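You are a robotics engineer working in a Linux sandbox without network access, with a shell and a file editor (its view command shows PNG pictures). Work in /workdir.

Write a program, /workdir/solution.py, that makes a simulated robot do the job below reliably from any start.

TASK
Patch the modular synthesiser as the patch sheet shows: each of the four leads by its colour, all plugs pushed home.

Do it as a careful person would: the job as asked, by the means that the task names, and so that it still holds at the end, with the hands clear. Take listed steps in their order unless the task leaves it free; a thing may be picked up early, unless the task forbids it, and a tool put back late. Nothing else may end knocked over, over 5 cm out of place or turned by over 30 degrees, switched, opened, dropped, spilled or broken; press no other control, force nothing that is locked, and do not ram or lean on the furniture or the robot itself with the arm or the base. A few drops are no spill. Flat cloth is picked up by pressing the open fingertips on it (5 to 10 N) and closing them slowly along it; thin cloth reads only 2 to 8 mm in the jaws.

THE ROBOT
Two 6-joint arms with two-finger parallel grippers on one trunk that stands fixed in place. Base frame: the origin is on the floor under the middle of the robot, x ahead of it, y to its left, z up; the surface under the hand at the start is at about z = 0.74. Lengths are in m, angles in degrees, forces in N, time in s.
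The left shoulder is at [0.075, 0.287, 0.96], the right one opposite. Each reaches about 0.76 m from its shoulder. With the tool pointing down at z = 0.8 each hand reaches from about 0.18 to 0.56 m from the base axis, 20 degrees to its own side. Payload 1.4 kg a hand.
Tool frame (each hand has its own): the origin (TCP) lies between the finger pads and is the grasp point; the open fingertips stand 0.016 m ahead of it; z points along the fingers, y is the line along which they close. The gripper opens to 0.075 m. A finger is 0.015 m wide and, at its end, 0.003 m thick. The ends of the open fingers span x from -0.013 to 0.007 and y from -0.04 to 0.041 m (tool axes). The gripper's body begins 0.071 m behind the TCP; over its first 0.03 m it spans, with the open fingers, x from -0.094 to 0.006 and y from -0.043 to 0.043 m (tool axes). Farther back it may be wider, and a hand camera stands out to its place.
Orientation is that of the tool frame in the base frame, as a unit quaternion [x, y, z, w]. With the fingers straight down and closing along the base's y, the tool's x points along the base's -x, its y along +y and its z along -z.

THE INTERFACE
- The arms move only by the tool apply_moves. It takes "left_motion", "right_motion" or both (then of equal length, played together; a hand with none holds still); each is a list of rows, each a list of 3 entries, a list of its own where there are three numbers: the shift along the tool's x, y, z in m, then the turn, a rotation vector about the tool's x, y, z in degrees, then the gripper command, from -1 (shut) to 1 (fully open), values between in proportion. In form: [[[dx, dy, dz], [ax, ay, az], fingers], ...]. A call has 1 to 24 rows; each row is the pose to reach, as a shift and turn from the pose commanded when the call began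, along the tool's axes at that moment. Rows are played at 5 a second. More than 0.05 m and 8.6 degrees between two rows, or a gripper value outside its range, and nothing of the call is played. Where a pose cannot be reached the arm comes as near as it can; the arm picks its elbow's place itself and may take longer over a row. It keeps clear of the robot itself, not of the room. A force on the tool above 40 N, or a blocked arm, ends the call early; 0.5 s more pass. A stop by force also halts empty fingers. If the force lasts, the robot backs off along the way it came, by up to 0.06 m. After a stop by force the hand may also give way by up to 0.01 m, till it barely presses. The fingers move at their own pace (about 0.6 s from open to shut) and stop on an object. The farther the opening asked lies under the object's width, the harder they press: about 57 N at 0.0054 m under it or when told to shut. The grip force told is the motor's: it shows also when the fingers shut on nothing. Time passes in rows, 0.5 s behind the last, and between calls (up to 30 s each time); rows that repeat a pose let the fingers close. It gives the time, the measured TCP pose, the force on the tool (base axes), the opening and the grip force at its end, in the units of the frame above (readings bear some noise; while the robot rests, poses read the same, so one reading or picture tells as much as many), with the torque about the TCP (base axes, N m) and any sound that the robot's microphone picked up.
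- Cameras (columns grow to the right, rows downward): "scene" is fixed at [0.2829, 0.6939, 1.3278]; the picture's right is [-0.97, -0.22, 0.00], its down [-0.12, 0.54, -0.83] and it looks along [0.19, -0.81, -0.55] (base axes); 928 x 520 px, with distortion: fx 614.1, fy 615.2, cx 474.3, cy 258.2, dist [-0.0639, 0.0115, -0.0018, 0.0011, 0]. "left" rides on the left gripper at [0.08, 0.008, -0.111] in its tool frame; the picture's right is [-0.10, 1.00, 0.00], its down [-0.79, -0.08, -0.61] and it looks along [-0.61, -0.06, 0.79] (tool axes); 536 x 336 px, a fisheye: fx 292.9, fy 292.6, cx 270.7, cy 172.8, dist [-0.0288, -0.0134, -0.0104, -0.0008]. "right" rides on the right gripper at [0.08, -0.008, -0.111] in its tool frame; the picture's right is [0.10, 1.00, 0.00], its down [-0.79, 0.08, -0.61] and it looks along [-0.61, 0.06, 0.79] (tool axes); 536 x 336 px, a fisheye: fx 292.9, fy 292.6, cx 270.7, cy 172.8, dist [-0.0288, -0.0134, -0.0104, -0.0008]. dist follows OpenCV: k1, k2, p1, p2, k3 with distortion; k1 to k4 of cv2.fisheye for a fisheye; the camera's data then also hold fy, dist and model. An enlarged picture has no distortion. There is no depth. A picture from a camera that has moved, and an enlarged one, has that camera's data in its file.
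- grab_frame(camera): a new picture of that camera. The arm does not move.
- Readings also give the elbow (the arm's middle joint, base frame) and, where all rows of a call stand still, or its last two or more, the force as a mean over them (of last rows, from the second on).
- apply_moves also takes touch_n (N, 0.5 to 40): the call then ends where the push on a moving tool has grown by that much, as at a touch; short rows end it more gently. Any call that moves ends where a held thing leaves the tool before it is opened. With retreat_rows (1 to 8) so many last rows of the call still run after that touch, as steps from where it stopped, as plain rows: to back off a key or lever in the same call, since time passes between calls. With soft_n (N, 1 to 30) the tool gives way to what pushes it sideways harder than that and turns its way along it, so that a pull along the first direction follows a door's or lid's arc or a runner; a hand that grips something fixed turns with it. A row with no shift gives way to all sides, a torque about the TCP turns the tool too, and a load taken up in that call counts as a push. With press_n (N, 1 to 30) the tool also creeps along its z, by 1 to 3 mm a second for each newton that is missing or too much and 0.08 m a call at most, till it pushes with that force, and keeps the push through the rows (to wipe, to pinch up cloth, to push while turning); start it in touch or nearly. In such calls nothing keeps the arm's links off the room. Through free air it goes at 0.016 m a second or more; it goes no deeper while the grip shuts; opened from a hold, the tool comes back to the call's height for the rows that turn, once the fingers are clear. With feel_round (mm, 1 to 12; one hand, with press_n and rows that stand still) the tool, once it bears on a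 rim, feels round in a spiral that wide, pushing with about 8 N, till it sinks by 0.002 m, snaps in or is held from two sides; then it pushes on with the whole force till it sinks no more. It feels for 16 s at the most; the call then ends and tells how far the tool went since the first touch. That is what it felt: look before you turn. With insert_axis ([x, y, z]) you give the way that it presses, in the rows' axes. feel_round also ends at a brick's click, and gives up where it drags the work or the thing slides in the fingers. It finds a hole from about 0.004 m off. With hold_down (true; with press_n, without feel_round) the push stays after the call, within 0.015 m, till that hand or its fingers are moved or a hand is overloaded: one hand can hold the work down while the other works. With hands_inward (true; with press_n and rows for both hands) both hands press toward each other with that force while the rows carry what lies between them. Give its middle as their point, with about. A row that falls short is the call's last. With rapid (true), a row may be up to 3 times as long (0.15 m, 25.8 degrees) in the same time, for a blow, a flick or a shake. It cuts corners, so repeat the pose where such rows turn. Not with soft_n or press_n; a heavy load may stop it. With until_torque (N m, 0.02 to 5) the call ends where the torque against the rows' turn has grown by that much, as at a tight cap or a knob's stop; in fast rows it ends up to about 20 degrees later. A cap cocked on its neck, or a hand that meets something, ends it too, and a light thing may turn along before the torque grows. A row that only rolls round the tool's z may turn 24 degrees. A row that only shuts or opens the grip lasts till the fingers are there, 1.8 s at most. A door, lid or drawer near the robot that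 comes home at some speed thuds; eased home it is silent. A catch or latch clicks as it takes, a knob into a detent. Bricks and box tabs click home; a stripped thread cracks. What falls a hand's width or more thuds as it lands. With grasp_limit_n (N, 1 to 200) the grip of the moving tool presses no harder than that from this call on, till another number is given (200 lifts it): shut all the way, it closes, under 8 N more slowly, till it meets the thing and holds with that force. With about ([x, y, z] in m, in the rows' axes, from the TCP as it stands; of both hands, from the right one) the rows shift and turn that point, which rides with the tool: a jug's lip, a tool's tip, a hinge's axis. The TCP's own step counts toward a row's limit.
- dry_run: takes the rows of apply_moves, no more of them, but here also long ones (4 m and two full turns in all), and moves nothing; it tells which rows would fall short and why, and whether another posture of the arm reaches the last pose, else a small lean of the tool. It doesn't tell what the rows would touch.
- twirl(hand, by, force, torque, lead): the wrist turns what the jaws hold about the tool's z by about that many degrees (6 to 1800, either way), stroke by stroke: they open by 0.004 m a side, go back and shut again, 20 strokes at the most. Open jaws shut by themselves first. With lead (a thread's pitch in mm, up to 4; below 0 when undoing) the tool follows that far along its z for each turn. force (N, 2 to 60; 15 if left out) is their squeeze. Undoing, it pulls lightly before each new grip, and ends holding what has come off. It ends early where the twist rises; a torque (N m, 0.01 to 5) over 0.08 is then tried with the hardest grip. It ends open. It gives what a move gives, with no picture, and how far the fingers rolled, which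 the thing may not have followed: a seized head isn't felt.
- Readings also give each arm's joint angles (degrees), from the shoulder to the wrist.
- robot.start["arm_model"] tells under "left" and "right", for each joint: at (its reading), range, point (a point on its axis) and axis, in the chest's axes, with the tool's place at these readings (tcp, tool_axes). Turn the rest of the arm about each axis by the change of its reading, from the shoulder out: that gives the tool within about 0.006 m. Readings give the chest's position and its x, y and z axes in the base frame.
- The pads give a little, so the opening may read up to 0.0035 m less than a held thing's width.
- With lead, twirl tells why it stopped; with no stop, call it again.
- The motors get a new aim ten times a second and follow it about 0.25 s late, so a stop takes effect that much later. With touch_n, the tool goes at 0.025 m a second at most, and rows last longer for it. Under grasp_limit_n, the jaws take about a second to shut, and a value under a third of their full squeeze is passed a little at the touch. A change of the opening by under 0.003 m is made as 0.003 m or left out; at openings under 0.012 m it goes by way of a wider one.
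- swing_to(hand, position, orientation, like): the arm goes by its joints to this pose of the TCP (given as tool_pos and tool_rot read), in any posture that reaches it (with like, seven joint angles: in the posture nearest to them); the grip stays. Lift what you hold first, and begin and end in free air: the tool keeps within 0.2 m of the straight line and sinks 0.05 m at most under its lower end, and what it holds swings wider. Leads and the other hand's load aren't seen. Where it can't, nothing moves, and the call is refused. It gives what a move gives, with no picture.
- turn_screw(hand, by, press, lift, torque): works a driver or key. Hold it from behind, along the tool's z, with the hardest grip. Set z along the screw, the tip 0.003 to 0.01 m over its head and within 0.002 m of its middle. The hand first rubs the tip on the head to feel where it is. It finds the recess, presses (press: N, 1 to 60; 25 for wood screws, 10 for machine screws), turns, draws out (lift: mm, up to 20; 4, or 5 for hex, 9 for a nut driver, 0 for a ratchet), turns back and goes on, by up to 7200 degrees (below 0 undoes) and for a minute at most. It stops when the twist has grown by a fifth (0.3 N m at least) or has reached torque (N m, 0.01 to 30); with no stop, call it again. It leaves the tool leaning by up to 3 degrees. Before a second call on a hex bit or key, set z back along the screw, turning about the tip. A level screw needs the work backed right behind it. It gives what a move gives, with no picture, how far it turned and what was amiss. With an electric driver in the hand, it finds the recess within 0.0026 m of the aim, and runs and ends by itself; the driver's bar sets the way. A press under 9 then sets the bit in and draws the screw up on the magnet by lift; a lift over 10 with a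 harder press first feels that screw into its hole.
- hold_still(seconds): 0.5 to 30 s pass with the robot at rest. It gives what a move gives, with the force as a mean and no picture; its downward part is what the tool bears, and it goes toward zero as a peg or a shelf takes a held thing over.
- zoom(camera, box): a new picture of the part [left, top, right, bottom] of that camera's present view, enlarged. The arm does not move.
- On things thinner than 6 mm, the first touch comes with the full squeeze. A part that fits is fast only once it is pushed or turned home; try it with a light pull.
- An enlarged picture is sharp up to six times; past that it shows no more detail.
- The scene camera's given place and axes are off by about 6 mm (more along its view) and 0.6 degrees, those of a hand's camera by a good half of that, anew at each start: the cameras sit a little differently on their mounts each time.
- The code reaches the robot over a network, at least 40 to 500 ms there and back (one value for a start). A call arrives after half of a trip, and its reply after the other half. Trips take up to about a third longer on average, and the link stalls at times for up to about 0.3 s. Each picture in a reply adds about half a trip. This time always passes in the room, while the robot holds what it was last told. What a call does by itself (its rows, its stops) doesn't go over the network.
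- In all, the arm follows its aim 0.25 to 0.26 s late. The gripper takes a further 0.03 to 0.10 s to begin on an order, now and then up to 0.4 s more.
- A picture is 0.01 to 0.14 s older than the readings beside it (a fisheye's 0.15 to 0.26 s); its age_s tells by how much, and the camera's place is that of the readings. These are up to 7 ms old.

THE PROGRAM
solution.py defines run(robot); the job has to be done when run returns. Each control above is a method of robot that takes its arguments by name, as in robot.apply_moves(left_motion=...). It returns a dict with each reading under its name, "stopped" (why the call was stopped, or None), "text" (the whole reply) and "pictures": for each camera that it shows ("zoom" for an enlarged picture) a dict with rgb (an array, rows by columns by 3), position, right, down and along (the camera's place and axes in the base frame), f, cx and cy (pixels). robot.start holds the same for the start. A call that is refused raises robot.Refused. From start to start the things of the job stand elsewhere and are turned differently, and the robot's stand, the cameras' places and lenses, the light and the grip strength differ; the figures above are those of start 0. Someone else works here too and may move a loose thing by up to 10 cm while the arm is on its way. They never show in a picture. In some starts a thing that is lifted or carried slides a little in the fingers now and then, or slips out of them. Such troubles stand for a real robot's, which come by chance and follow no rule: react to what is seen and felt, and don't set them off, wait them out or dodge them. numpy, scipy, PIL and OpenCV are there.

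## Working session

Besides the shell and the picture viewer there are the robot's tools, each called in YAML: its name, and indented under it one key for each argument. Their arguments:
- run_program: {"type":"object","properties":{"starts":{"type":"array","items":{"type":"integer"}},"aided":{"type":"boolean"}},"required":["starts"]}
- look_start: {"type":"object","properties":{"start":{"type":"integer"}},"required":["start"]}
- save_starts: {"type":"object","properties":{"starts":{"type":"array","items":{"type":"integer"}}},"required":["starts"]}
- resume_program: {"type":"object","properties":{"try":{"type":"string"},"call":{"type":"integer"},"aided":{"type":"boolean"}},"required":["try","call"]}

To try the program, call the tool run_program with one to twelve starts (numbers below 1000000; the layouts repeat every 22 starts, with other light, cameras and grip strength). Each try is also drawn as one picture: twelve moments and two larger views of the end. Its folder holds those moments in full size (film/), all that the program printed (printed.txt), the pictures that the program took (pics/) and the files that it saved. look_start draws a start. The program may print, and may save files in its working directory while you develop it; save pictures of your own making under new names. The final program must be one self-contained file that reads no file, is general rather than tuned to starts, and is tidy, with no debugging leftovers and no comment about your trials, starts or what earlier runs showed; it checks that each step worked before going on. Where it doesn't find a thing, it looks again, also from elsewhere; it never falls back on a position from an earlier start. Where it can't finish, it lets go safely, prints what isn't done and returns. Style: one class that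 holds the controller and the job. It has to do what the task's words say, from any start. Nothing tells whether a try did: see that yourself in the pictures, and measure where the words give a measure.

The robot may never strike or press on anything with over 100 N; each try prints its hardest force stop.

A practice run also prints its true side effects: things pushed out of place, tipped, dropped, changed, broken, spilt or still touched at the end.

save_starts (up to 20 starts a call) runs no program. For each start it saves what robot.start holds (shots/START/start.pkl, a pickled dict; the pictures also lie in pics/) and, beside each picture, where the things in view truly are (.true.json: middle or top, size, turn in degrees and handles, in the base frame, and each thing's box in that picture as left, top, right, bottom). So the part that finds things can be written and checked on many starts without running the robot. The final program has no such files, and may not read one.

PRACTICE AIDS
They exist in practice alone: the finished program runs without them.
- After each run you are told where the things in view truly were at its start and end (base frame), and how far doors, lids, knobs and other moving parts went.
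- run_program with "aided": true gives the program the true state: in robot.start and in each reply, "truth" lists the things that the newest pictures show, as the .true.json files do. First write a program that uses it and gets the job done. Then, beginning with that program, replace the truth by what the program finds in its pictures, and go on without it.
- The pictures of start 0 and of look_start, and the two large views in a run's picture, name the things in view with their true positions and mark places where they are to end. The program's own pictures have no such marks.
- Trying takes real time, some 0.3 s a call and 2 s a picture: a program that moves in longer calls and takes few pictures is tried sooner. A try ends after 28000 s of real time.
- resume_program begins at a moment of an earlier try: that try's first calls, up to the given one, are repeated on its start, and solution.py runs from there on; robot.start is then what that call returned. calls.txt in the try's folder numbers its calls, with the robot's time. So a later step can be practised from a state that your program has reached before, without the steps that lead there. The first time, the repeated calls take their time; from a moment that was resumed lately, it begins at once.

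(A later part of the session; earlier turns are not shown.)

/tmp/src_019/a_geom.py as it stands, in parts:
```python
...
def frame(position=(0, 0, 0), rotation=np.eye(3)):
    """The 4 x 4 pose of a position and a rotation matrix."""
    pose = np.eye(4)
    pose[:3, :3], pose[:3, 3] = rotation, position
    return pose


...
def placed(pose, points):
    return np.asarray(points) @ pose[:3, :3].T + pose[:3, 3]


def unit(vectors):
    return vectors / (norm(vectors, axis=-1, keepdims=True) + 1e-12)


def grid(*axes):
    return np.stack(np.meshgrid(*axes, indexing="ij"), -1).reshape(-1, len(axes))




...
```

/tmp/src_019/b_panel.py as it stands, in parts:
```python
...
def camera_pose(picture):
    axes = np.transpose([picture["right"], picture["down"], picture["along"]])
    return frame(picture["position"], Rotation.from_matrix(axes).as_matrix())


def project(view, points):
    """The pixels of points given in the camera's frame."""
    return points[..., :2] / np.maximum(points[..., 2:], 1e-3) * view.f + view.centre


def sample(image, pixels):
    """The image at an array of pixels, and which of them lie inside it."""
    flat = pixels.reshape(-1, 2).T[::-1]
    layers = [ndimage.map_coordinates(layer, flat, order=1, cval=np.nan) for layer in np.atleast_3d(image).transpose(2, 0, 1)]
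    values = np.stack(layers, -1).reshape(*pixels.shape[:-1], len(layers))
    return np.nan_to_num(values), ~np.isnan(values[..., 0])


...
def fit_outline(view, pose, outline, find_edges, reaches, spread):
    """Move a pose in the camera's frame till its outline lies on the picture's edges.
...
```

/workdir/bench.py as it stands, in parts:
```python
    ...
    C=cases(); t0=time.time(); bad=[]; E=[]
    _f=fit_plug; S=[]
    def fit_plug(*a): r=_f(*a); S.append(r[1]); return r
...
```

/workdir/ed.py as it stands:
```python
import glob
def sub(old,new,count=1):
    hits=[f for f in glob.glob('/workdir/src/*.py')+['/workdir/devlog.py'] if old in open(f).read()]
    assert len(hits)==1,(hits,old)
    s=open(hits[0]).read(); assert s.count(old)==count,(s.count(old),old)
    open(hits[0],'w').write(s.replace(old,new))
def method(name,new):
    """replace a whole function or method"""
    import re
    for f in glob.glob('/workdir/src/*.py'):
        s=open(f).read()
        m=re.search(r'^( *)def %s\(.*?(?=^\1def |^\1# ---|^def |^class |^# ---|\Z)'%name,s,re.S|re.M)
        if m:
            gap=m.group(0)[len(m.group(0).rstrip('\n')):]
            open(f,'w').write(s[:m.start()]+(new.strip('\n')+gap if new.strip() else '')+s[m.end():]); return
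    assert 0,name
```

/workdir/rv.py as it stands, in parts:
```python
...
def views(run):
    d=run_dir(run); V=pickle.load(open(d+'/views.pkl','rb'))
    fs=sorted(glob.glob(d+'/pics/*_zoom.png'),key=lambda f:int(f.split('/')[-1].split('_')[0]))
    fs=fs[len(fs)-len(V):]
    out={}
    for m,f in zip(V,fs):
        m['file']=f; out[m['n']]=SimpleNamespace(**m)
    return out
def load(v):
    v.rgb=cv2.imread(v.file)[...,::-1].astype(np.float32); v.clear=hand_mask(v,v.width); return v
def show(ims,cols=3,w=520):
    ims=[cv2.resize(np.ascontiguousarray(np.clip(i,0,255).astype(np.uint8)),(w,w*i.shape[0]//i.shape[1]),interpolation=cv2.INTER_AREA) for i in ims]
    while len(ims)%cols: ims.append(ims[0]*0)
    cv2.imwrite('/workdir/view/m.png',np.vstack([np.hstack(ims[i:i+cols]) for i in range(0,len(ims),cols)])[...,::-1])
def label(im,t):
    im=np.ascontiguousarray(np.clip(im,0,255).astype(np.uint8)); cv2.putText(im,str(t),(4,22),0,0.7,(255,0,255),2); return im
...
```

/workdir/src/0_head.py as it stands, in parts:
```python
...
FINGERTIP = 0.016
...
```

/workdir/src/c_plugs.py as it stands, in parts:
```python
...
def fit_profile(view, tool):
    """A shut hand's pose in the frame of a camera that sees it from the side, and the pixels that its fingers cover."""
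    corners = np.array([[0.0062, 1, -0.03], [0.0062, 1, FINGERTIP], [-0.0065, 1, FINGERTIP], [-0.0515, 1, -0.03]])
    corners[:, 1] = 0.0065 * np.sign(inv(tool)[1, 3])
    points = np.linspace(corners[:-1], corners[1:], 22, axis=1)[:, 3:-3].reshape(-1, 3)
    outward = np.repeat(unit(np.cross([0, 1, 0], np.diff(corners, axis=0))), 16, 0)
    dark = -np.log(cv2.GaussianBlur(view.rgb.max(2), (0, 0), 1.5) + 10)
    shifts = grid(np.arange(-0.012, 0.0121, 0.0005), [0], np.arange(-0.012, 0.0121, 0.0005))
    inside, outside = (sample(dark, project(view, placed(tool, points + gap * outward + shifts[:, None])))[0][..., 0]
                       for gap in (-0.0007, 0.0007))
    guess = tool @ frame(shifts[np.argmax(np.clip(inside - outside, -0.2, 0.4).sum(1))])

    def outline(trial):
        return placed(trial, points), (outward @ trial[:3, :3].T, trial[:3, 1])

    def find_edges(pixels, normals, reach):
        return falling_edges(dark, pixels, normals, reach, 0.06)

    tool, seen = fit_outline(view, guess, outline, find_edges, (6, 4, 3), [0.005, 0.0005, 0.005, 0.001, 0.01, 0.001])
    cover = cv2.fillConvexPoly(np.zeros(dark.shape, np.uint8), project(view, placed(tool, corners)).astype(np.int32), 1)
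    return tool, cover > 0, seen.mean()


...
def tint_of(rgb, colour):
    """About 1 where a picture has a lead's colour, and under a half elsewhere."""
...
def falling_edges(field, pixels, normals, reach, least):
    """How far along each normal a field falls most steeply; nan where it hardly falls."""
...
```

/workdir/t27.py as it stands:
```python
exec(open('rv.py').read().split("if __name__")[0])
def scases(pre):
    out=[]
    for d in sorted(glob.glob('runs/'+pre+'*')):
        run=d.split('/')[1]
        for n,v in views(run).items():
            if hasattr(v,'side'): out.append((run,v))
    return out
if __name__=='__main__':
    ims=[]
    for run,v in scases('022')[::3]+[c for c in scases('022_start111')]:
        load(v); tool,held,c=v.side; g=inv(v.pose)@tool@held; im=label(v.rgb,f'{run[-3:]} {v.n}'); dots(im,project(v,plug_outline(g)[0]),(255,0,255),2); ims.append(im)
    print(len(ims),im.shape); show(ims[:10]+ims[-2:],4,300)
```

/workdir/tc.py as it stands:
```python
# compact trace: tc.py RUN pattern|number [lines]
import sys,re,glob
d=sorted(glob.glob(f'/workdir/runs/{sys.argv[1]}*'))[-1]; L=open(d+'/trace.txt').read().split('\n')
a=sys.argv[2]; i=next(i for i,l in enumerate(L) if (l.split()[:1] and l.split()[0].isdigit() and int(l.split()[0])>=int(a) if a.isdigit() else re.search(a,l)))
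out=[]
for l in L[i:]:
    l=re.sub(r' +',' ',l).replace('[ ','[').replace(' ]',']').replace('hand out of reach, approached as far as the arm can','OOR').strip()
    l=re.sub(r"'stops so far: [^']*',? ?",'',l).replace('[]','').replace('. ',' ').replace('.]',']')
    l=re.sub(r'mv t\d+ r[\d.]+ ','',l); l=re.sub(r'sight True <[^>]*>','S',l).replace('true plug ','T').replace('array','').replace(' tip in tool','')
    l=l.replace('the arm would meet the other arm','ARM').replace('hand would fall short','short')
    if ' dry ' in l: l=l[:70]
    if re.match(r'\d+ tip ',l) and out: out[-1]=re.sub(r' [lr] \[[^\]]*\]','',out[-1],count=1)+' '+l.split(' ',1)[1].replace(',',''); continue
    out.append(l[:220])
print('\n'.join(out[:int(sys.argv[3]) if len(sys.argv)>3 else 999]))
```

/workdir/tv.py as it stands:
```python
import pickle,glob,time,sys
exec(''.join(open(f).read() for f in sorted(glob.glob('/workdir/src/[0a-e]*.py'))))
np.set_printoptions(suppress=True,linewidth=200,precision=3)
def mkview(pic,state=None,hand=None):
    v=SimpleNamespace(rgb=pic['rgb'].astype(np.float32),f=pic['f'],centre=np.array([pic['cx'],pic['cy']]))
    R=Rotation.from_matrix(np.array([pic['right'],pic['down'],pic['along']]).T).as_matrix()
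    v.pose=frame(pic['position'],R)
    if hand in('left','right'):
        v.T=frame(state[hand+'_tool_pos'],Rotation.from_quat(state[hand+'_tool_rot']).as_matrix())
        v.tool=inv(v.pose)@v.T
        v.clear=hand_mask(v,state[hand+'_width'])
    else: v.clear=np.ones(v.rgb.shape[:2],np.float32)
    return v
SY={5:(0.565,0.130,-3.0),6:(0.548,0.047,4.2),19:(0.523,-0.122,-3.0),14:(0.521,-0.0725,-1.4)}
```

View /workdir/view/m.png

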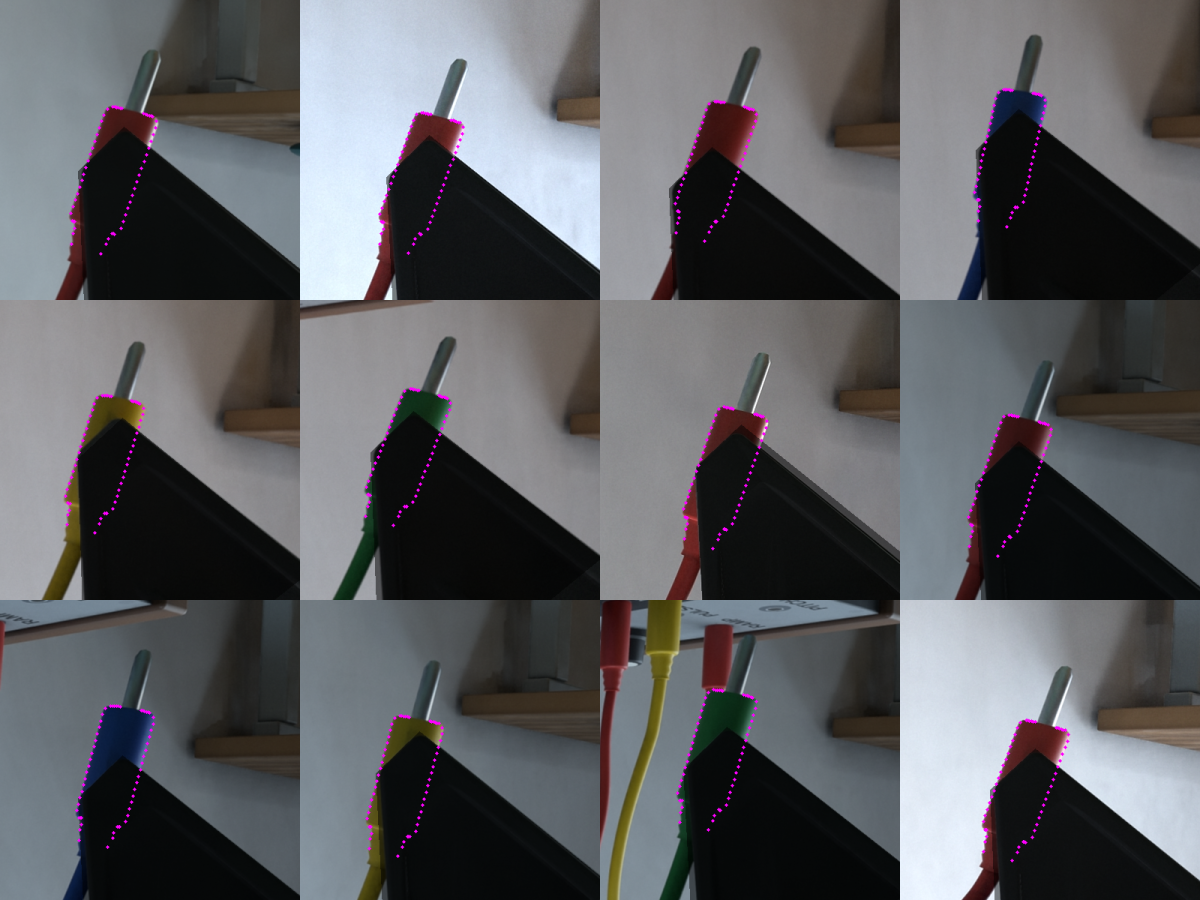

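```bash
cd /workdir && cat > t29.py <<'E'
exec(open('t27.py').read().split("if __name__=='__main__'")[0])
ims=[]
for run,v in scases('022'):
    load(v); tool,held,c=v.side; T0=inv(v.pose)@tool
    T,cover,q=fit_profile(v,T0)
    corners = np.array([[0.0062, 1, -0.03], [0.0062, 1, FINGERTIP], [-0.0065, 1, FINGERTIP], [-0.0515, 1, -0.03]])
    corners[:, 1] = 0.0065 * np.sign(inv(T)[1, 3])
    points = np.linspace(corners[:-1], corners[1:], 22, axis=1)[:, 3:-3].reshape(-1, 3)
    outward = np.repeat(unit(np.cross([0, 1, 0], np.diff(corners, axis=0))), 16, 0)
    dark = -np.log(cv2.GaussianBlur(v.rgb.max(2), (0, 0), 1.5) + 10)
    px=project(v,placed(T,points)); d=project(v,placed(T,points+0.001*outward))-px
    g=falling_edges(dark,px,unit(d),14,0.06)/norm(d,axis=1)
    g=g.reshape(3,16); a=np.nanmedian(g,1)
    if v.n<140: print(run[-3:],v.n,a.round(2),'sum %.2f'%(a[2]+0.715*a[0]-0.7*a[1]),(np.nanmedian(g[:,10:],1)-np.nanmedian(g[:,:6],1)).round(2),np.isnan(g).sum(1))
    if (run[-3:],v.n) in (('105',320),('109',199),('109',79)): ims+=[v.rgb,np.repeat(np.clip(tint_of(v.rgb,c),0,1)[...,None]*255,3,2)]
show(ims,6,200)
E
python t29.py 2>&1 | grep -v Warn
```

```text
  if v.n<140: print(run[-3:],v.n,a.round(2),'sum %.2f'%(a[2]+0.715*a[0]-0.7*a[1]),(np.nanmedian(g[:,10:],1)-np.nanmedian(g[:,:6],1)).round(2),np.isnan(g).sum(1))
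101 78 [-0.01 -0.   -0.76] sum -0.76 [0.03 0.03  nan] [0 0 6]
101 79 [-0.01  0.01 -0.95] sum -0.96 [-0.01  0.03 -0.22] [0 0 5]
102 78 [-0.01  0.03 -0.95] sum -0.98 [-0.26  0.09   nan] [0 1 8]
102 79 [-1.27 -0.    0.  ] sum -0.90 [ 0.13  0.07 -0.12] [0 0 4]
105 78 [ 0.    0.   -1.07] sum -1.07 [-0.08 -0.09   nan] [0 0 6]
105 79 [-0.   -0.   -1.09] sum -1.09 [-0.04  0.02 -0.4 ] [0 0 5]
108 106 [-1.27 -0.    0.02] sum -0.89 [-0.06  0.1  -0.28] [0 0 5]
108 107 [-1.42 -0.    0.  ] sum -1.01 [-0.    0.07 -0.16] [0 0 3]
109 78 [-0.01  0.   -1.04] sum -1.04 [-0.13  0.02   nan] [0 0 7]
109 79 [-1.11 -0.   -0.29] sum -1.07 [-0.19  0.04 -0.54] [0 0 4]
111 80 [-0.    0.01 -1.18] sum -1.19 [-0.01  0.11   nan] [0 0 8]
111 81 [-1.23 -0.01  0.01] sum -0.86 [0.1  0.07 0.08] [0 0 1]
117 133 [ 0.    0.   -1.05] sum -1.05 [-0.11 -0.   -0.32] [0 0 5]
117 134 [-0.9  -0.   -0.03] sum -0.67 [-0.16  0.01 -0.36] [0 0 5]
```

View /workdir/view/m.png

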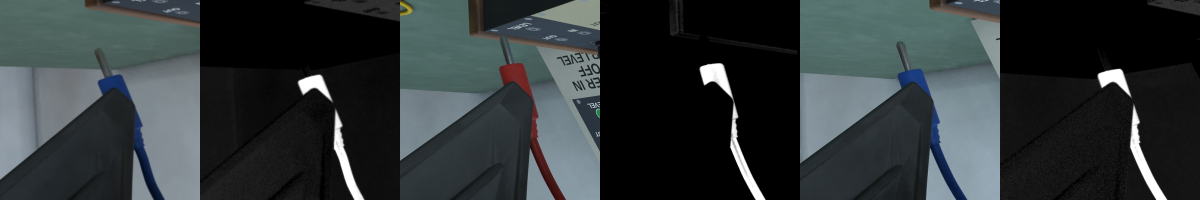

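```bash
cd /workdir && cat > /tmp/p.py <<'E'
from ed import *
sub("[-0.0065, 1, FINGERTIP], [-0.0515, 1, -0.03]])","[-0.0052, 1, FINGERTIP], [-0.04, 1, -0.02]])")
sub("np.array([[0.0062, 1, -0.03],","np.array([[0.0062, 1, -0.02],")
sub("""    return tool, cover > 0, seen.mean()""","""    return tool if seen.mean() > 0.6 else guess, cv2.dilate(cover, np.ones((9, 9))).astype(np.float32)""")
method('fit_plug','''
def fit_plug(view, tint, pose, spread, cover=np.zeros((1, 1))):
    """A plug's exact pose in the camera's frame from a near one, and the share of its outline that confirms it."""
    def tints(stretch, slides):
        points = grid(np.linspace(*stretch, 8), [-0.002, 0, 0.002], [0]) + np.multiply.outer(slides, [[1, 0, 0]])
        return np.clip(sample(tint, project(view, placed(pose, points)))[0], 0, 0.7).mean((1, 2))

    slides = np.linspace(-2.5, 2.5, 41) * spread[0]
    pose = pose @ frame([slides[np.argmax(tints((0.001, 0.005), slides) - tints((-0.008, -0.001), slides) - 2 * np.abs(slides))], 0, 0])
    field = tint * view.rgb.sum(2)
    level = np.median(sample(field, project(view, placed(pose, grid(np.linspace(0.003, 0.023, 9), [0], [0]))))[0])

    def find_edges(pixels, normals, reach):
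        gaps = falling_edges(field, pixels, normals, reach, 0.08 * max(level, 40))
        return np.where(sample(cover, pixels + normals * np.nan_to_num(gaps)[:, None])[0][:, 0] > 0.5, np.nan, gaps)

    reaches = np.maximum(np.array([0.003, 0.0015, 0.0008, 0.0005]) * view.f / pose[2, 3], 3)
    pose, seen = fit_outline(view, pose, plug_outline, find_edges, reaches, spread)
    pin = sample(tint, project(view, placed(pose, grid(np.linspace(-0.012, -0.005, 8), [0], [0]))))[0]
    return pose, seen.mean() * ((pin > 0.5).mean() < 0.8)
''')
E
PYTHONPATH=. python /tmp/p.py
cat > t28.py <<'E'
exec(open('t27.py').read().split("if __name__=='__main__'")[0])
def ang(H): return np.degrees(np.arctan2(-H[2,0],-H[0,0]))
for run,v in scases(sys.argv[1]):
    load(v); tool,held,c=v.side; T0=inv(v.pose)@tool
    T,cover=fit_profile(v,T0)
    tint=tint_of(v.rgb,c)
    fits=[fit_plug(v,tint,T@held@frame([0,0,a]),[0.004,1e-4,0.003,1e-4,0.15,1e-3],cover) for a in (0,0.003,-0.003)]
    P,share=max(fits,key=lambda f:f[1]); H=inv(T)@P
    t=min([t for t in v.truth if t['name']==c+' patch plug'],key=lambda t:norm(t['centre']-tool[:3,3]))
    tl=lambda M: np.degrees(np.arccos(M[2,0]))
    d=inv(held)@H
    print(run[-3:],v.n,v.hand[0],'%.2f'%share,'side %.1f'%ang(H),'tip',(placed(d,[-0.014,0,0])*1e3+[14,0,0]).round(1)[::2],'tilt %.1f true %d'%(tl(tool@H),t['tilt']))
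E
python t28.py 022; (time python bench.py | tail -3; python bench2.py | tail -3) 2>&1 | cut -c1-200
```

```text
101 78 r 0.52 side 26.3 tip [0.6 2.2] tilt 14.0 true 14
101 79 l 0.66 side 29.3 tip [ 0.4 -0.3] tilt 11.2 true 11
102 78 r 0.53 side 25.0 tip [0.7 3.1] tilt 15.4 true 15
102 79 l 0.66 side 28.4 tip [0.3 0.6] tilt 12.0 true 12
105 78 r 0.38 side 26.1 tip [0.5 3.4] tilt 14.4 true 14
105 79 l 0.57 side 25.2 tip [0.5 2.7] tilt 15.2 true 15
105 319 r 0.55 side 31.5 tip [ 0.8 -0.3] tilt 8.9 true 8
105 320 l 0.59 side 24.5 tip [0.6 3. ] tilt 16.9 true 16
105 528 r 0.57 side 28.4 tip [ 0.7 -0.2] tilt 12.5 true 12
105 529 l 0.59 side 24.1 tip [0.5 3.4] tilt 17.3 true 17
105 670 r 0.57 side 23.9 tip [0.4 4.1] tilt 16.5 true 16
105 671 l 0.60 side 28.7 tip [ 0.6 -0.8] tilt 11.5 true 11
108 106 r 0.57 side 26.6 tip [0.7 1.8] tilt 14.0 true 14
108 107 l 0.60 side 28.6 tip [ 0.5 -1.1] tilt 11.8 true 12
109 78 r 0.60 side 25.7 tip [0.5 2.6] tilt 14.6 true 14
109 79 l 0.67 side 28.6 tip [0.5 0.1] tilt 12.1 true 12
109 198 r 0.67 side 29.1 tip [0.2 0.1] tilt 11.2 true 11
109 199 l 0.62 side 25.4 tip [0.5 2.8] tilt 15.1 true 15
109 339 r 0.60 side 29.4 tip [ 0.6 -1. ] tilt 10.9 true 10
109 340 l 0.67 side 23.4 tip [0.6 4.2] tilt 16.9 true 16
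109 475 r 0.64 side 27.7 tip [0.1 0.1] tilt 12.5 true 12
109 476 l 0.59 side 25.2 tip [0.5 2.5] tilt 15.4 true 15
111 80 r 0.64 side 25.5 tip [0.5 2.1] tilt 15.1 true 14
111 81 l 0.19 side 29.8 tip [ 0.5 -0.3] tilt 10.4 true 80
117 133 r 0.60 side 26.5 tip [0.6 1.9] tilt 13.9 true 14
117 134 l 0.62 side 29.5 tip [ 1.  -1.4] tilt 10.9 true 11
117 382 r 0.59 side 28.4 tip [0.4 0.1] tilt 12.4 true 12
117 383 l 0.50 side 35.4 tip [ 1.3 -1.6] tilt 4.8 true 5
457 views 10 missed 0.32 s each
[('105', 173, 'b', 'was', [0.97, 0.97]), ('105', 184, 'b', 'was', []), ('105', 193, 'b', 'NEW', []), ('117', 455, 'y', 'was', [0.57, 0.48]), ('117', 463, 'y', 'was', [0.48, 0.41]), ('117', 471, 'y', '
z,yaw,tilt,share  median [ 2.292  0.262 -0.773  0.966] sd [ 2.055 16.934  2.902  0.042] max [ 15.003 179.721  41.133] share<.85 8

real	2m28.447s
user	2m26.001s
sys	0m1.919s
Traceback (most recent call last):
  File "/workdir/bench2.py", line 7, in <module>
    for d in sorted(glob.glob('runs/'+sys.argv[1]+'*')):
                                      ~~~~~~~~^^^
IndexError: list index out of range
```

```bash
cd /workdir && cat bench.py; python tc.py 022_start106 20 110 | cut -c1-170 | grep -v dry
```

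```text
# benchmark of lying_plugs on the saved close views
exec(open('rv.py').read().split("if __name__")[0])
import re,os
def cases():
    out=[]
    for d in sorted(glob.glob('runs/01[89]_*'))+sorted(glob.glob('runs/0[2-9]*')):
        run=d.split('/')[1]
        if not os.path.exists(d+'/views.pkl') or run[:3] in('020','021'): continue
        V=views(run); c=None; mine=[]; seen=set()
        for l in open(d+'/trace.txt'):
            w=l.split()
            if len(w)>4 and w[1]=='>' and w[2]=='pick': c=w[4]
            if len(w)>2 and w[1]=='plug_near' and int(w[0]) in V:
                v=V[int(w[0])]; key=(c,v.hand,*np.round(v.pose[:3,3]/0.012),w[2]=='None')
                if key not in seen: seen.add(key); mine.append((run,v,c,w[2]=='None'))
        out+=mine
    return out
if __name__=='__main__':
    C=cases(); t0=time.time(); bad=[]; E=[]
    _f=fit_plug; S=[]
    def fit_plug(*a): r=_f(*a); S.append(r[1]); return r
    for run,v,c,was in C:
        load(v); S.clear(); P=lying_plugs(v,c,0.62); tip=placed(v.pose@v.tool,[0,0,0.016]); del v.rgb,v.clear
        T=min([t for t in v.truth if t['name']==c+' patch plug'],key=lambda t:norm((t['centre']-tip)[:2]),default=None)
        p=min(P,key=lambda p:norm((middle_of(p)-tip)[:2]),default=None)
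        if p is None or norm((middle_of(p)-tip)[:2])>0.025: bad.append((run[-3:],v.n,c[0],'was' if was else 'NEW',np.round(sorted(S)[::-1][:2],2).tolist()))
        elif T: E.append([*((placed(p,[0.01,0,0])-T['centre'])*1e3),(heading_of(p)-T['yaw']+90)%360-180,np.degrees(np.arcsin(p[2,0]))-(90-T['tilt']),max(S)])
    E=np.array(E); print(len(C),'views',len(bad),'missed %.2f s each'%((time.time()-t0)/len(C))); print(bad); print('z,yaw,tilt,share  median',np.median(E[:,2:],0),'sd',E[:,2:].std(0),'max',np.abs(E[:,2:5]).max(0),'share<.85',(E[:,5]<.85).sum())
20 > patch_lead red
20 > take_lead red 0
20 > find_panel
21 7 l [385.2 122.6 997.3] [-7.2 22.4 -1.5] F[-3.3 1.9 -1.8] w75.0 g0 r [388.3 -122.3 997.6] [13.4 24.3 -1.2] F[-0.8 0.2 -0.2] w75.0 g0
23 < find_panel [[_,<[-92.5 -107.4 379.2] h59>],[_,<[81.6 -108.9 365.1] h121>]]
23 > survey red
24 6 l [326.5 122.5 1001.1] [2.8 -2.5 0.1] F[0.1 0.4 0.4] w75.0 g0 r [327.3 -122.2 1000.1] [2.9 -0.7 0.1] F[-0.1 0.2 0.1] w75.0 g0
26 < survey [[<[400.8 76.3 745.9] h33>,<[377.6 115.7 745.8] h31>,<[393.1 63.5 760.4] h33>],arr]
26 > take_plug right red [[<[400.8 76.3 745.9] h33>,<[377.6 115.7 745.8] h31>,<[393.1 63.5 760.4] h33>],arr] 0.1135
27 8 l [305.1 329.7 971] [2.8 -5.2 -1.6] F[0.6 0.2 0.6] w75.0 g0
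27 > pick right red <[393.1 63.5 760.4] h33> carrying_grasp
29 11 r [399.7 65.8 810.9] [36.2 11.2 -0.2] F[-0.7 0 -0.3] w60.0 g0
30 plug_near <[400.5 77.7 746.4] h33> err [4.9 4.1 0.8] -0 tilt 2.1 true -1
32 7 r [402.6 75.3 765.3] [36.5 34.4 -2] F[-1.3 -2.2 1.6] w34.0 g0
33 plug_near <[399.8 77.6 748.9] h32> err [4.2 3.9 3.1] -1 tilt 0.9 true -1
35 2 r [401.3 75.3 768.8] [36.1 35 -2] F[-2.1 -2.1 -0.4] w22.0 g0
36 3 r [401.5 78.6 759.3] [36.1 35.4 -1.9] F[0.2 -0.3 0.2] w22.0 g0
36 > shut_on right red <[399.8 77.6 748.9] h32>
37 4 r [401.3 78.6 759] [36.1 35.4 -1.9] F[0.1 -0.1 -0.6] w9.1 g52
38 inspect True [29.2 -0 -7] axis -35.5 -0.4
38 < shut_on True
38 < pick True
38 > pull_free right 0.1135
39 2 l [303 359.3 971.4] [2.9 -5 -2.1] F[-0.1 -0.3 -0.7] w75.0 g0
40 3 r [399.1 74 787.1] [36.3 34.2 -2.3] F[1.4 0.8 -2.9] w9.1 g52
41 2 r [400.8 77.8 796.4] [36.1 34.7 -2] F[1.1 -0.1 -3] w9.1 g52
42 20 r [424.4 91 880.4] [14.6 20.3 -2.2] F[1 1.2 -7.4] w8.6 g52
43 24 r [418.4 91.2 1017.8] [19.5 37.4 -7] F[0.1 0.2 -11.7] w8.6 g52
44 12 r [419.9 90.8 1065.5] [21.2 44.3 -8.3] F[2.7 4.2 -6] w8.6 g52 ["right OOR: row 7 (row 7: the arm can't take that pose from this posture; short by 0.008 m and 1.0 de
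45 13 r [436.4 82.2 1197.4] [6.4 67.1 3.6] F[-0.2 0.2 -0.8] w8.6 g52
46 24 r [360.9 1.4 897.9] [0.8 19.1 5.1] F[1.5 0.6 0.6] w8.6 g52
47 2 r [368.6 -7.6 882.9] [-0.5 17.9 5.2] F[0.4 -0.5 -0.1] w8.6 g52
48 4 r [329 -33.3 847.3] [2.7 9.1 -0.4] F[1.3 0.3 0.8] w8.6 g52
48 > resting_pose right right arr
48 < resting_pose <[307.7 -44.5 760.4] h165>
48 > set_down right <[307.7 -44.5 760.4] h165>
49 5 l [304.7 239.6 971.4] [2.6 -5.3 -0.9] F[-1 0.8 0.1] w75.0 g0
50 8 r [309.9 -47.2 782.7] [-11.7 10.9 -0.4] F[0.4 -1.1 7.2] w8.6 g52
51 2 r [316.2 -46.9 777.6] [-11.9 13.1 -0.4] F[2.1 -2.8 8.9] w8.6 g52
52 5 r [313.8 -44.3 757.2] [-12.1 12.7 -0.3] F[2 -3.6 12.8] w8.7 g52
52 < set_down <[301 -36.7 743.6] h-15>
52 > regrip right red <[301 -36.7 743.6] h-15>
52 > leave_plug right
53 2 r [315.3 -38.8 757] [-12.4 13 0.7] F[2 -2.2 10.5] w21.9 g0
54 3 r [310.4 -41.4 791] [-12.3 12.4 -0.4] F[1.2 0.3 0.7] w21.7 g0
55 2 r [314.6 -37.4 808.5] [-12.7 12.8 0.9] F[-2.2 -0.7 0.3] w21.7 g0
55 < regrip False
55 > survey red
56 8 l [324.8 121.4 1001.9] [3.2 -2.6 -0.4] F[0.2 -0.2 0.1] w75.0 g0 r [326.3 -122.2 1001.4] [2.8 -1 0.4] F[-0.7 -1.2 -1] w21.7 g0
58 < survey [[<[336.7 -45.3 743.2] h168>,<[298.4 124.5 745.9] h-36>],arr]
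59 5 l [304.7 238.4 970.6] [3.2 -5.6 -0.8] F[1.9 -1.3 -0.7] w75.0 g0
59 > pick right red <[336.7 -45.3 743.2] h168> carrying_grasp
61 24 r [318.1 -61 869.5] [163.8 -10.5 0.6] F[2.5 2 0] w59.7 g0
62 5 r [320.3 -38.9 796.5] [170.7 -11 0.5] F[-0.9 -0.4 0.6] w59.7 g0
63 plug_near <[336.7 -44.7 749.2] h162> err [3.2 2.3 1.8] 178 tilt 3.5 true 15
65 4 r [320.1 -39.1 773.6] [165.5 0.2 1] F[-1.1 -0.2 0.1] w33.6 g0
66 plug_near <[340.1 -45.9 754.1] h163> err [5.5 0 6.1] 179 tilt 0.4 true 15
68 2 r [325.2 -40.2 775.1] [165.5 0.9 0.5] F[-0.9 -0.1 0] w21.7 g0
69 4 r [325.4 -42 760.8] [165.5 1 0.6] F[0.2 0.4 1] w21.7 g0
70 2 r [326 -41.8 756.8] [165.6 0.9 0.3] F[-0.2 -0.3 1.1] w21.7 g0
71 2 r [326.4 -41.6 756.1] [165.5 0.9 0.3] F[-0.5 -1.2 3.3] w21.9 g1
71 > shut_on right red <[340.1 -45.9 754.1] h163>
72 4 r [326.7 -41.4 756.1] [165.5 0.9 0.3] F[-0.7 -1.2 1] w9.3 g52
73 inspect True [25.8 0.1 11] axis 0.4 -0.3
73 < shut_on True
73 < pick True
73 > resting_pose right right arr
73 < resting_pose <[262.9 -63.4 757.8] h165>
73 > set_down right <[262.9 -63.4 757.8] h165>
74 2 l [304.6 238.6 970.7] [3.2 -5.6 -0.8] F[1 0.6 0.5] w75.0 g0
75 24 r [269.6 -60.9 793.7] [15.8 -7.7 0.6] F[2.7 2.1 -0.7] w9.3 g52
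76 6 r [260.5 -62.4 772.7] [-11.7 -9.1 0.7] F[-0.8 0.4 0.7] w9.3 g52
77 4 r [258.8 -65.3 758.4] [-11.7 -9.6 0.6] F[-0.1 -1.3 4.4] w9.3 g52
77 < set_down <[249.4 -59 745.8] h-15>
77 > regrip right red <[249.4 -59 745.8] h-15>
79 2 r [259.3 -63.5 758.6] [-11.7 -9.7 0.9] F[-0.6 -0.6 0.7] w13.5 g1
80 5 r [264.8 -63.3 763.1] [-11.3 -30.6 1.9] F[-0.5 0.6 0] w13.5 g0
81 3 r [264.9 -64.3 761.2] [-11.5 -31.1 1.9] F[-0.5 0.5 3.1] w13.5 g0
81 > shut_on right red <[249.4 -59 745.8] h-15>
82 4 r [264.5 -63.9 761.4] [-11.8 -31.6 2.2] F[-1.5 0 3.5] w9.1 g52
83 inspect True [22.6 0.3 27.3] axis 30.8 -0.5
83 < shut_on True
83 < regrip True
83 > carry_low right <[280 -110 770] h170>
84 6 r [274.9 -108.3 773.2] [-6.6 -31.7 2.1] F[0.7 0.4 0.3] w9.1 g52
84 > take_plug left red
84 > survey red
85 5 l [325.3 122.3 1000.8] [3 -2.8 -0.5] F[-1.6 0.8 -0.2] w75.0 g0
86 < survey [[<[389.1 71.2 744] h-150>],arr]
87 > pick left red <[389.1 71.2 744] h-150> plugging_grasp
89 24 l [368 91.1 864.6] [-141.4 -27 -1.5] F[1.2 -0.9 0.5] w60.0 g0
90 5 l [370 70 790.2] [-148.4 -27.9 -1.4] F[-1 1.9 0.1] w60.0 g0
91 plug_near <[390.3 68.8 747.2] h-150> err [4.6 -0.1 2.2] 180 tilt 0.2 true 0
93 4 l [371.9 68.4 767.9] [-148.3 -28.4 -1.3] F[-0.3 0.2 0.2] w34.0 g0
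94 plug_near <[391.4 68.3 748.6] h-152> err [5.6 -0.4 3.3] 179 tilt -1.9 true 0
96 2 l [373.8 67.2 764.5] [-149.9 -28.4 -1.6] F[0 -0.3 -0.4] w22.0 g0
97 4 l [372.8 67.4 753.3] [-149.8 -28.5 -1.3] F[-2.5 0.8 4.2] w22.0 g0
97 > shut_on left red <[391.4 68.3 748.6] h-152>
98 4 l [373.2 68.2 753.7] [-150 -28.6 -1.5] F[-1.3 -0.3 2.8] w8.9 g52
99 inspect True [24.5 -0.2 26.6] axis 28.5 0.5
99 < shut_on True
99 < pick True
99 > plug_in red
99 > bring_lead red right [-12 75 0]
100 24 l [369.7 77.4 830.7] [-128.3 -23.5 -1.5] F[-2.1 2.4 0.4] w8.7 g52 r [283.1 -97.4 836.3] [-5.1 -26.7 2.3] F[0.9 -0.7 -0.6] w9.1 g52 ['left OOR: row 8 (row 8: ARM; s
101 20 l [369.5 76.5 831.1] [-128.4 -23.5 -1.4] F[0.3 0 0.2] w8.7 g52 r [283.2 -97.6 836.2] [-5.1 -26.7 2.3] F[0.1 -0.5 0.1] w8.9 g52 stopped in row 1 (left hand): the ar
101 ! bring_lead RuntimeError('the left hand did not get where it was sent')
101 ! plug_in RuntimeError('the left hand did not get where it was sent')
101 > lay_down
102 4 l [369.1 78.4 871.9] [-128.5 -23.6 -2] F[0.4 0.8 -0.2] w8.7 g52 r [282.9 -97.9 878.3] [-5.3 -26.9 2.2] F[0 -0.2 0.4] w8.9 g52 
```

```bash
cd /workdir && python rv.py 022_start106 4 300 58 63 66 83 86 91 94 99
```

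```text
[58, 63, 66, 83, 86, 91, 94, 99]
```

View /workdir/view/m.png

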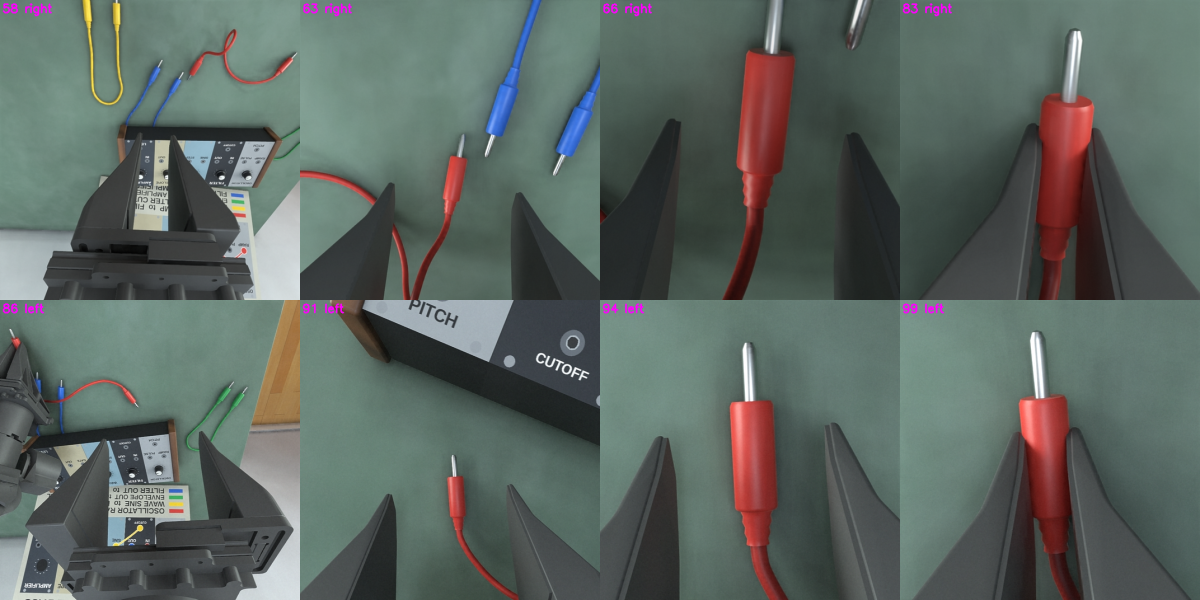

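```bash
cd /workdir && python tc.py 022_start108 124 22 | cut -c1-190 | grep -v dry; python tc.py 022_start117 196 45 | cut -c1-190 | grep -v dry; python - <<'E'
exec(open('rv.py').read().split("if __name__")[0])
A=views('022_start108'); B=views('022_start117')
print([n for n in B if 190<n<260 or 436<n<470])
show([label(load(A[136]).rgb,'108 136')]+[label(load(B[n]).rgb,n) for n in [n for n in B if 196<n<204][2:4]+[n for n in B if 226<n<232][-1:]+[n for n in B if 443<n<465][2:6]],4,300)
E
```

```text
124 4 [17.1 60.7 7.5] F[1 0.9 9.1] w9.1 g58 ['heard: snap'] tip [-13.4 74.5 -17.2] (([505. 143. 809]) 1)
124 stage 12 0 0
125 9 [17.7 61.1 7] F[-1.8 -0.2 10.8] w9.1 g59 tip [-14.2 73.9 -19.4] (([505. 143. 808]) 1)
126 9 [16.3 61.8 8] F[0.8 -0.6 -1.6] w9.1 g58 tip [-11.4 76.1 -11.8] (([505. 143. 808]) 1)
127 2 [16.5 61.8 7.8] F[-0.4 0.7 0.1] w9.1 g57 tip [-11.2 75.8 -11.8] (([505. 143. 808]) 1)
127 < push_home True
127 > let_go right
128 2 r [487.9 145.4 827.7] [16.5 61.8 7.8] F[-0.4 -1.4 -1.2] w18.2 g0
129 5 r [449.4 126.3 848.2] [17.3 61.3 7.1] F[0.4 0.8 -1.1] w18.2 g0
129 > gap_under right red [-12 75 0]
130 2 r [449 125.8 848.1] [17.1 61.3 7.2] F[0.1 0.7 0.3] w50.2 g0
131 sight None <[507.5 67.8 801.7] h-0>
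132 < gap_under 0.0010
133 4 r [399.4 87 885.8] [17.3 61.3 7.2] F[0.6 0.9 -0.8] w50.2 g0
134 12 r [321.1 -236.6 968.8] [-2.1 -1 -0.2] F[-0.8 -0.1 -1.1] w74.9 g0
134 > seat left red [-12 135 0]
135 5 l [451.2 208.1 870.9] [-11.9 60.8 0] F[-1.1 0.2 0.2] w8.7 g58
136 sight False <[507.5 67.8 801.7] h-0> pitch -0.2 tip [-52 136.4 29.5] T[464 209 855] tilt 4
136 ! seat RuntimeError('the panel is not where it was')
136 ! plug_in RuntimeError('the panel is not where it was')
136 ! patch_lead RuntimeError('the panel is not where it was')
136
196 11 l [310.4 414.3 969.8] [1.2 -2.7 -2.4] F[-0.8 -1.1 -0.3] w74.9 g0
196 > patch_lead blue
196 > take_lead blue 0
196 > find_panel
197 10 l [386.3 114.8 997.2] [-8.9 23.9 -2.5] F[1.1 0.5 -0.5] w74.9 g0 r [386.7 -127.1 998.9] [10.7 23.2 -1.1] F[0.2 -0.3 0.1] w74.9 g0
199 < find_panel [[_,<[0.8 -100.5 392.7] h59>],[_,<[153.6 -83.3 423.2] h121>]]
199 > survey blue
200 6 l [328.7 116.3 1001.7] [0.9 -1.2 -1.5] F[-0.1 -0.2 1] w74.9 g0 r [326.2 -126.2 1003.7] [0.6 -1.4 -1.7] F[-0.7 -1 -0.3] w74.9 g0
202 < survey [[<[401.6 78.5 746.7] h-32>,<[354.5 16.8 746.6] h-10>],arr]
202 > take_plug right blue [[<[401.6 78.5 746.7] h-32>,<[354.5 16.8 746.6] h-10>],arr] None
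203 6 l [309.1 279.8 969.1] [1.5 -3.6 -1.8] F[0.7 0.6 0.1] w74.9 g0
203 > pick right blue <[354.5 16.8 746.6] h-10> carrying_grasp
205 10 r [366.5 7.6 796.6] [-9.5 -0.9 -1.6] F[0 0.5 0.4] w60.1 g0
206 plug_near <[351.5 15.3 747.1] h-8> err [1.4 2.9 1.2] 1 tilt 0.3 true 3
208 4 r [362.6 6.6 776.1] [-8 -0.9 -1.8] F[-0.5 0.8 0.4] w34.1 g0
209 plug_near <[350.6 15.3 747.9] h-8> err [0.5 3 1.8] 1 tilt -0.4 true 3
211 2 r [361.2 5.4 770] [-7.6 -1 -2] F[-0.8 -0.3 -0.3] w22.1 g0
212 3 r [363.2 7.6 756.3] [-7.2 -0.8 -1.8] F[-2.1 -1 2.2] w22.1 g0
212 > shut_on right blue <[350.6 15.3 747.9] h-8>
213 4 r [363.6 8 756.4] [-7.2 -0.7 -1.8] F[1.3 1.4 1.9] w9.4 g51
214 inspect True [27 -0.1 10.5] axis -0.6 0.2
214 < shut_on True
214 < pick True
214 > resting_pose right right arr
214 < resting_pose <[302.4 -83.4 756.1] h165>
214 > set_down right <[302.4 -83.4 756.1] h165>
215 2 l [308.8 280.1 969.6] [1.4 -3.7 -2.1] F[-0.6 0 -1] w74.9 g0
216 9 r [356.4 -66.2 777] [-16.5 9.8 6] F[7.6 1.4 -2.9] w9.4 g50
217 4 r [248.9 -113 776.4] [-14.3 -9.9 -9.1] F[0.9 -0.7 0.7] w9.4 g51
217 ! set_down RuntimeError('the right hand did not get where it was sent')
217 ! take_plug RuntimeError('the right hand did not get where it was sent')
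217 ! take_lead RuntimeError('the right hand did not get where it was sent')
217 > lay_down
218 9 l [308.8 280.1 969.6] [1.4 -3.6 -2.1] F[-0.4 -0.4 0.7] w74.9 g0 r [245.1 -113.6 876.3] [-14.3 -10.5 -9.9] F[0.6 1.2 -0.1] w9.4 g51
219 3 l [308.8 237 972.1] [1.3 -3.5 -1.7] F[-2.9 0.6 -0.7] w74.9 g0
220 9 r [274.9 -104.8 764.9] [-9.6 -1.8 -1.5] F[-0.8 -1.3 9.6] w9.4 g50
221 2 r [274.8 -104.4 764.6] [-9.3 -1.8 -1.5] F[-0.8 -1.4 16.4] w9.4 g51
221 > leave_plug right
222 2 r [275.8 -104.1 757.9] [-9.5 -1.5 -1.6] F[-0.6 -1.5 12.4] w22.1 g0
223 3 r [272.5 -103.6 793.7] [-9.3 -1.1 -2] F[-0.1 -0.1 -0.3] w22.4 g0
224 2 r [276.2 -104.3 808.1] [-9.5 -1.3 -1.8] F[-0.2 0.2 -1.3] w22.4 g0
224 > take_lead blue 1
224 > find_panel
225 8 l [387.7 118.4 1000.5] [-8.8 23.7 -2.3] F[-0.6 0.7 -0.8] w74.9 g0 r [386.1 -125.6 1000.8] [10.8 23.1 -1.9] F[-0.3 -0.2 -0.8] w22.4 g0
227 < find_panel [[_,<[-4.2 -103.5 393.9] h61>],[_,<[152.9 -83.4 423.7] h121>]]
[193, 194, 198, 199, 201, 202, 206, 209, 214, 226, 227, 229, 230, 234, 237, 244, 253, 257, 258, 439, 440, 444, 445, 447, 448, 450, 451, 455, 458, 459, 463, 466, 467]
```

View /workdir/view/m.png

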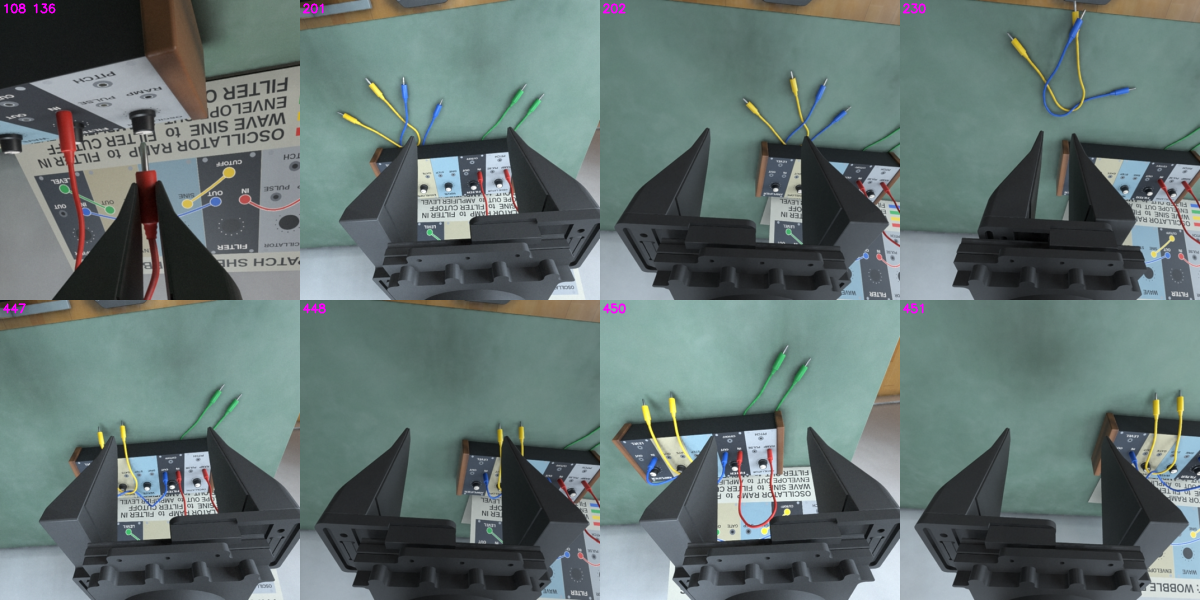

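```bash
cd /workdir && cat lay.py | head -30; ls shots/2 shots/2/pics
```

```text
import json,pickle,numpy as np
for s in range(23):
    th={}
    seen=set()
    for c in ['scene','left','right']:
        for t in json.load(open(f'shots/{s}/pics/000_{c}.true.json'))['things']:
            k=(t['name'],tuple(t['centre']))
            if k in seen: continue
            seen.add(k); th.setdefault(t['name'],[]).append(t)
    st=pickle.load(open(f'shots/{s}/start.pkl','rb'))
    m=th.get('modular synthesiser',[dict(centre=None,yaw=None)])[0]
    print(s,'synth',m['centre'],m['yaw'],'cam',st['pictures']['scene']['position'].round(2), [k for k in th if 'plug' not in k and 'lead' not in k and 'knob' not in k and 'synth' not in k])
    print('    ',' | '.join(c[0]+' '+' '.join('(%.2f,%.2f,%.3f,%d)'%(*p['centre'],p['yaw']) for p in th.get(c+' patch plug',[])) for c in ['red','yellow','green','blue']))
shots/2:
pics
start.pkl

shots/2/pics:
000_left.json
000_left.png
000_left.true.json
000_right.json
000_right.png
000_right.true.json
000_scene.json
000_scene.png
000_scene.true.json
```

```bash
cd /workdir && cat > t30.py <<'E'
exec(open('rv.py').read().split("if __name__")[0])
# top views from the start pictures of the two hand cameras
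def top(s):
    st=pickle.load(open(f'shots/{s}/start.pkl','rb'))
    xs=np.arange(0.58,0.2,-0.0015); ys=np.arange(0.4,-0.4,-0.0015)
    P=grid(xs,ys,[0.744]); p=st['pictures']['scene']
    C=camera_pose(p); Q=placed(inv(C),P)
    K=np.array([[p['f'],0,p['cx']],[0,p.get('fy',p['f']),p['cy']],[0,0,1]])
    px=cv2.projectPoints(Q,np.zeros(3),np.zeros(3),K,np.array(p.get('dist',[0]*5),float))[0][:,0]
    return label(sample(p['rgb'].astype(np.float32),px)[0].reshape(len(xs),len(ys),3),s)
if __name__=='__main__': show([top(int(s)) for s in sys.argv[1:]],3,533)
E
python t30.py 1 2 4 7 8 13 16 18 19
```

```text
(no output)
```

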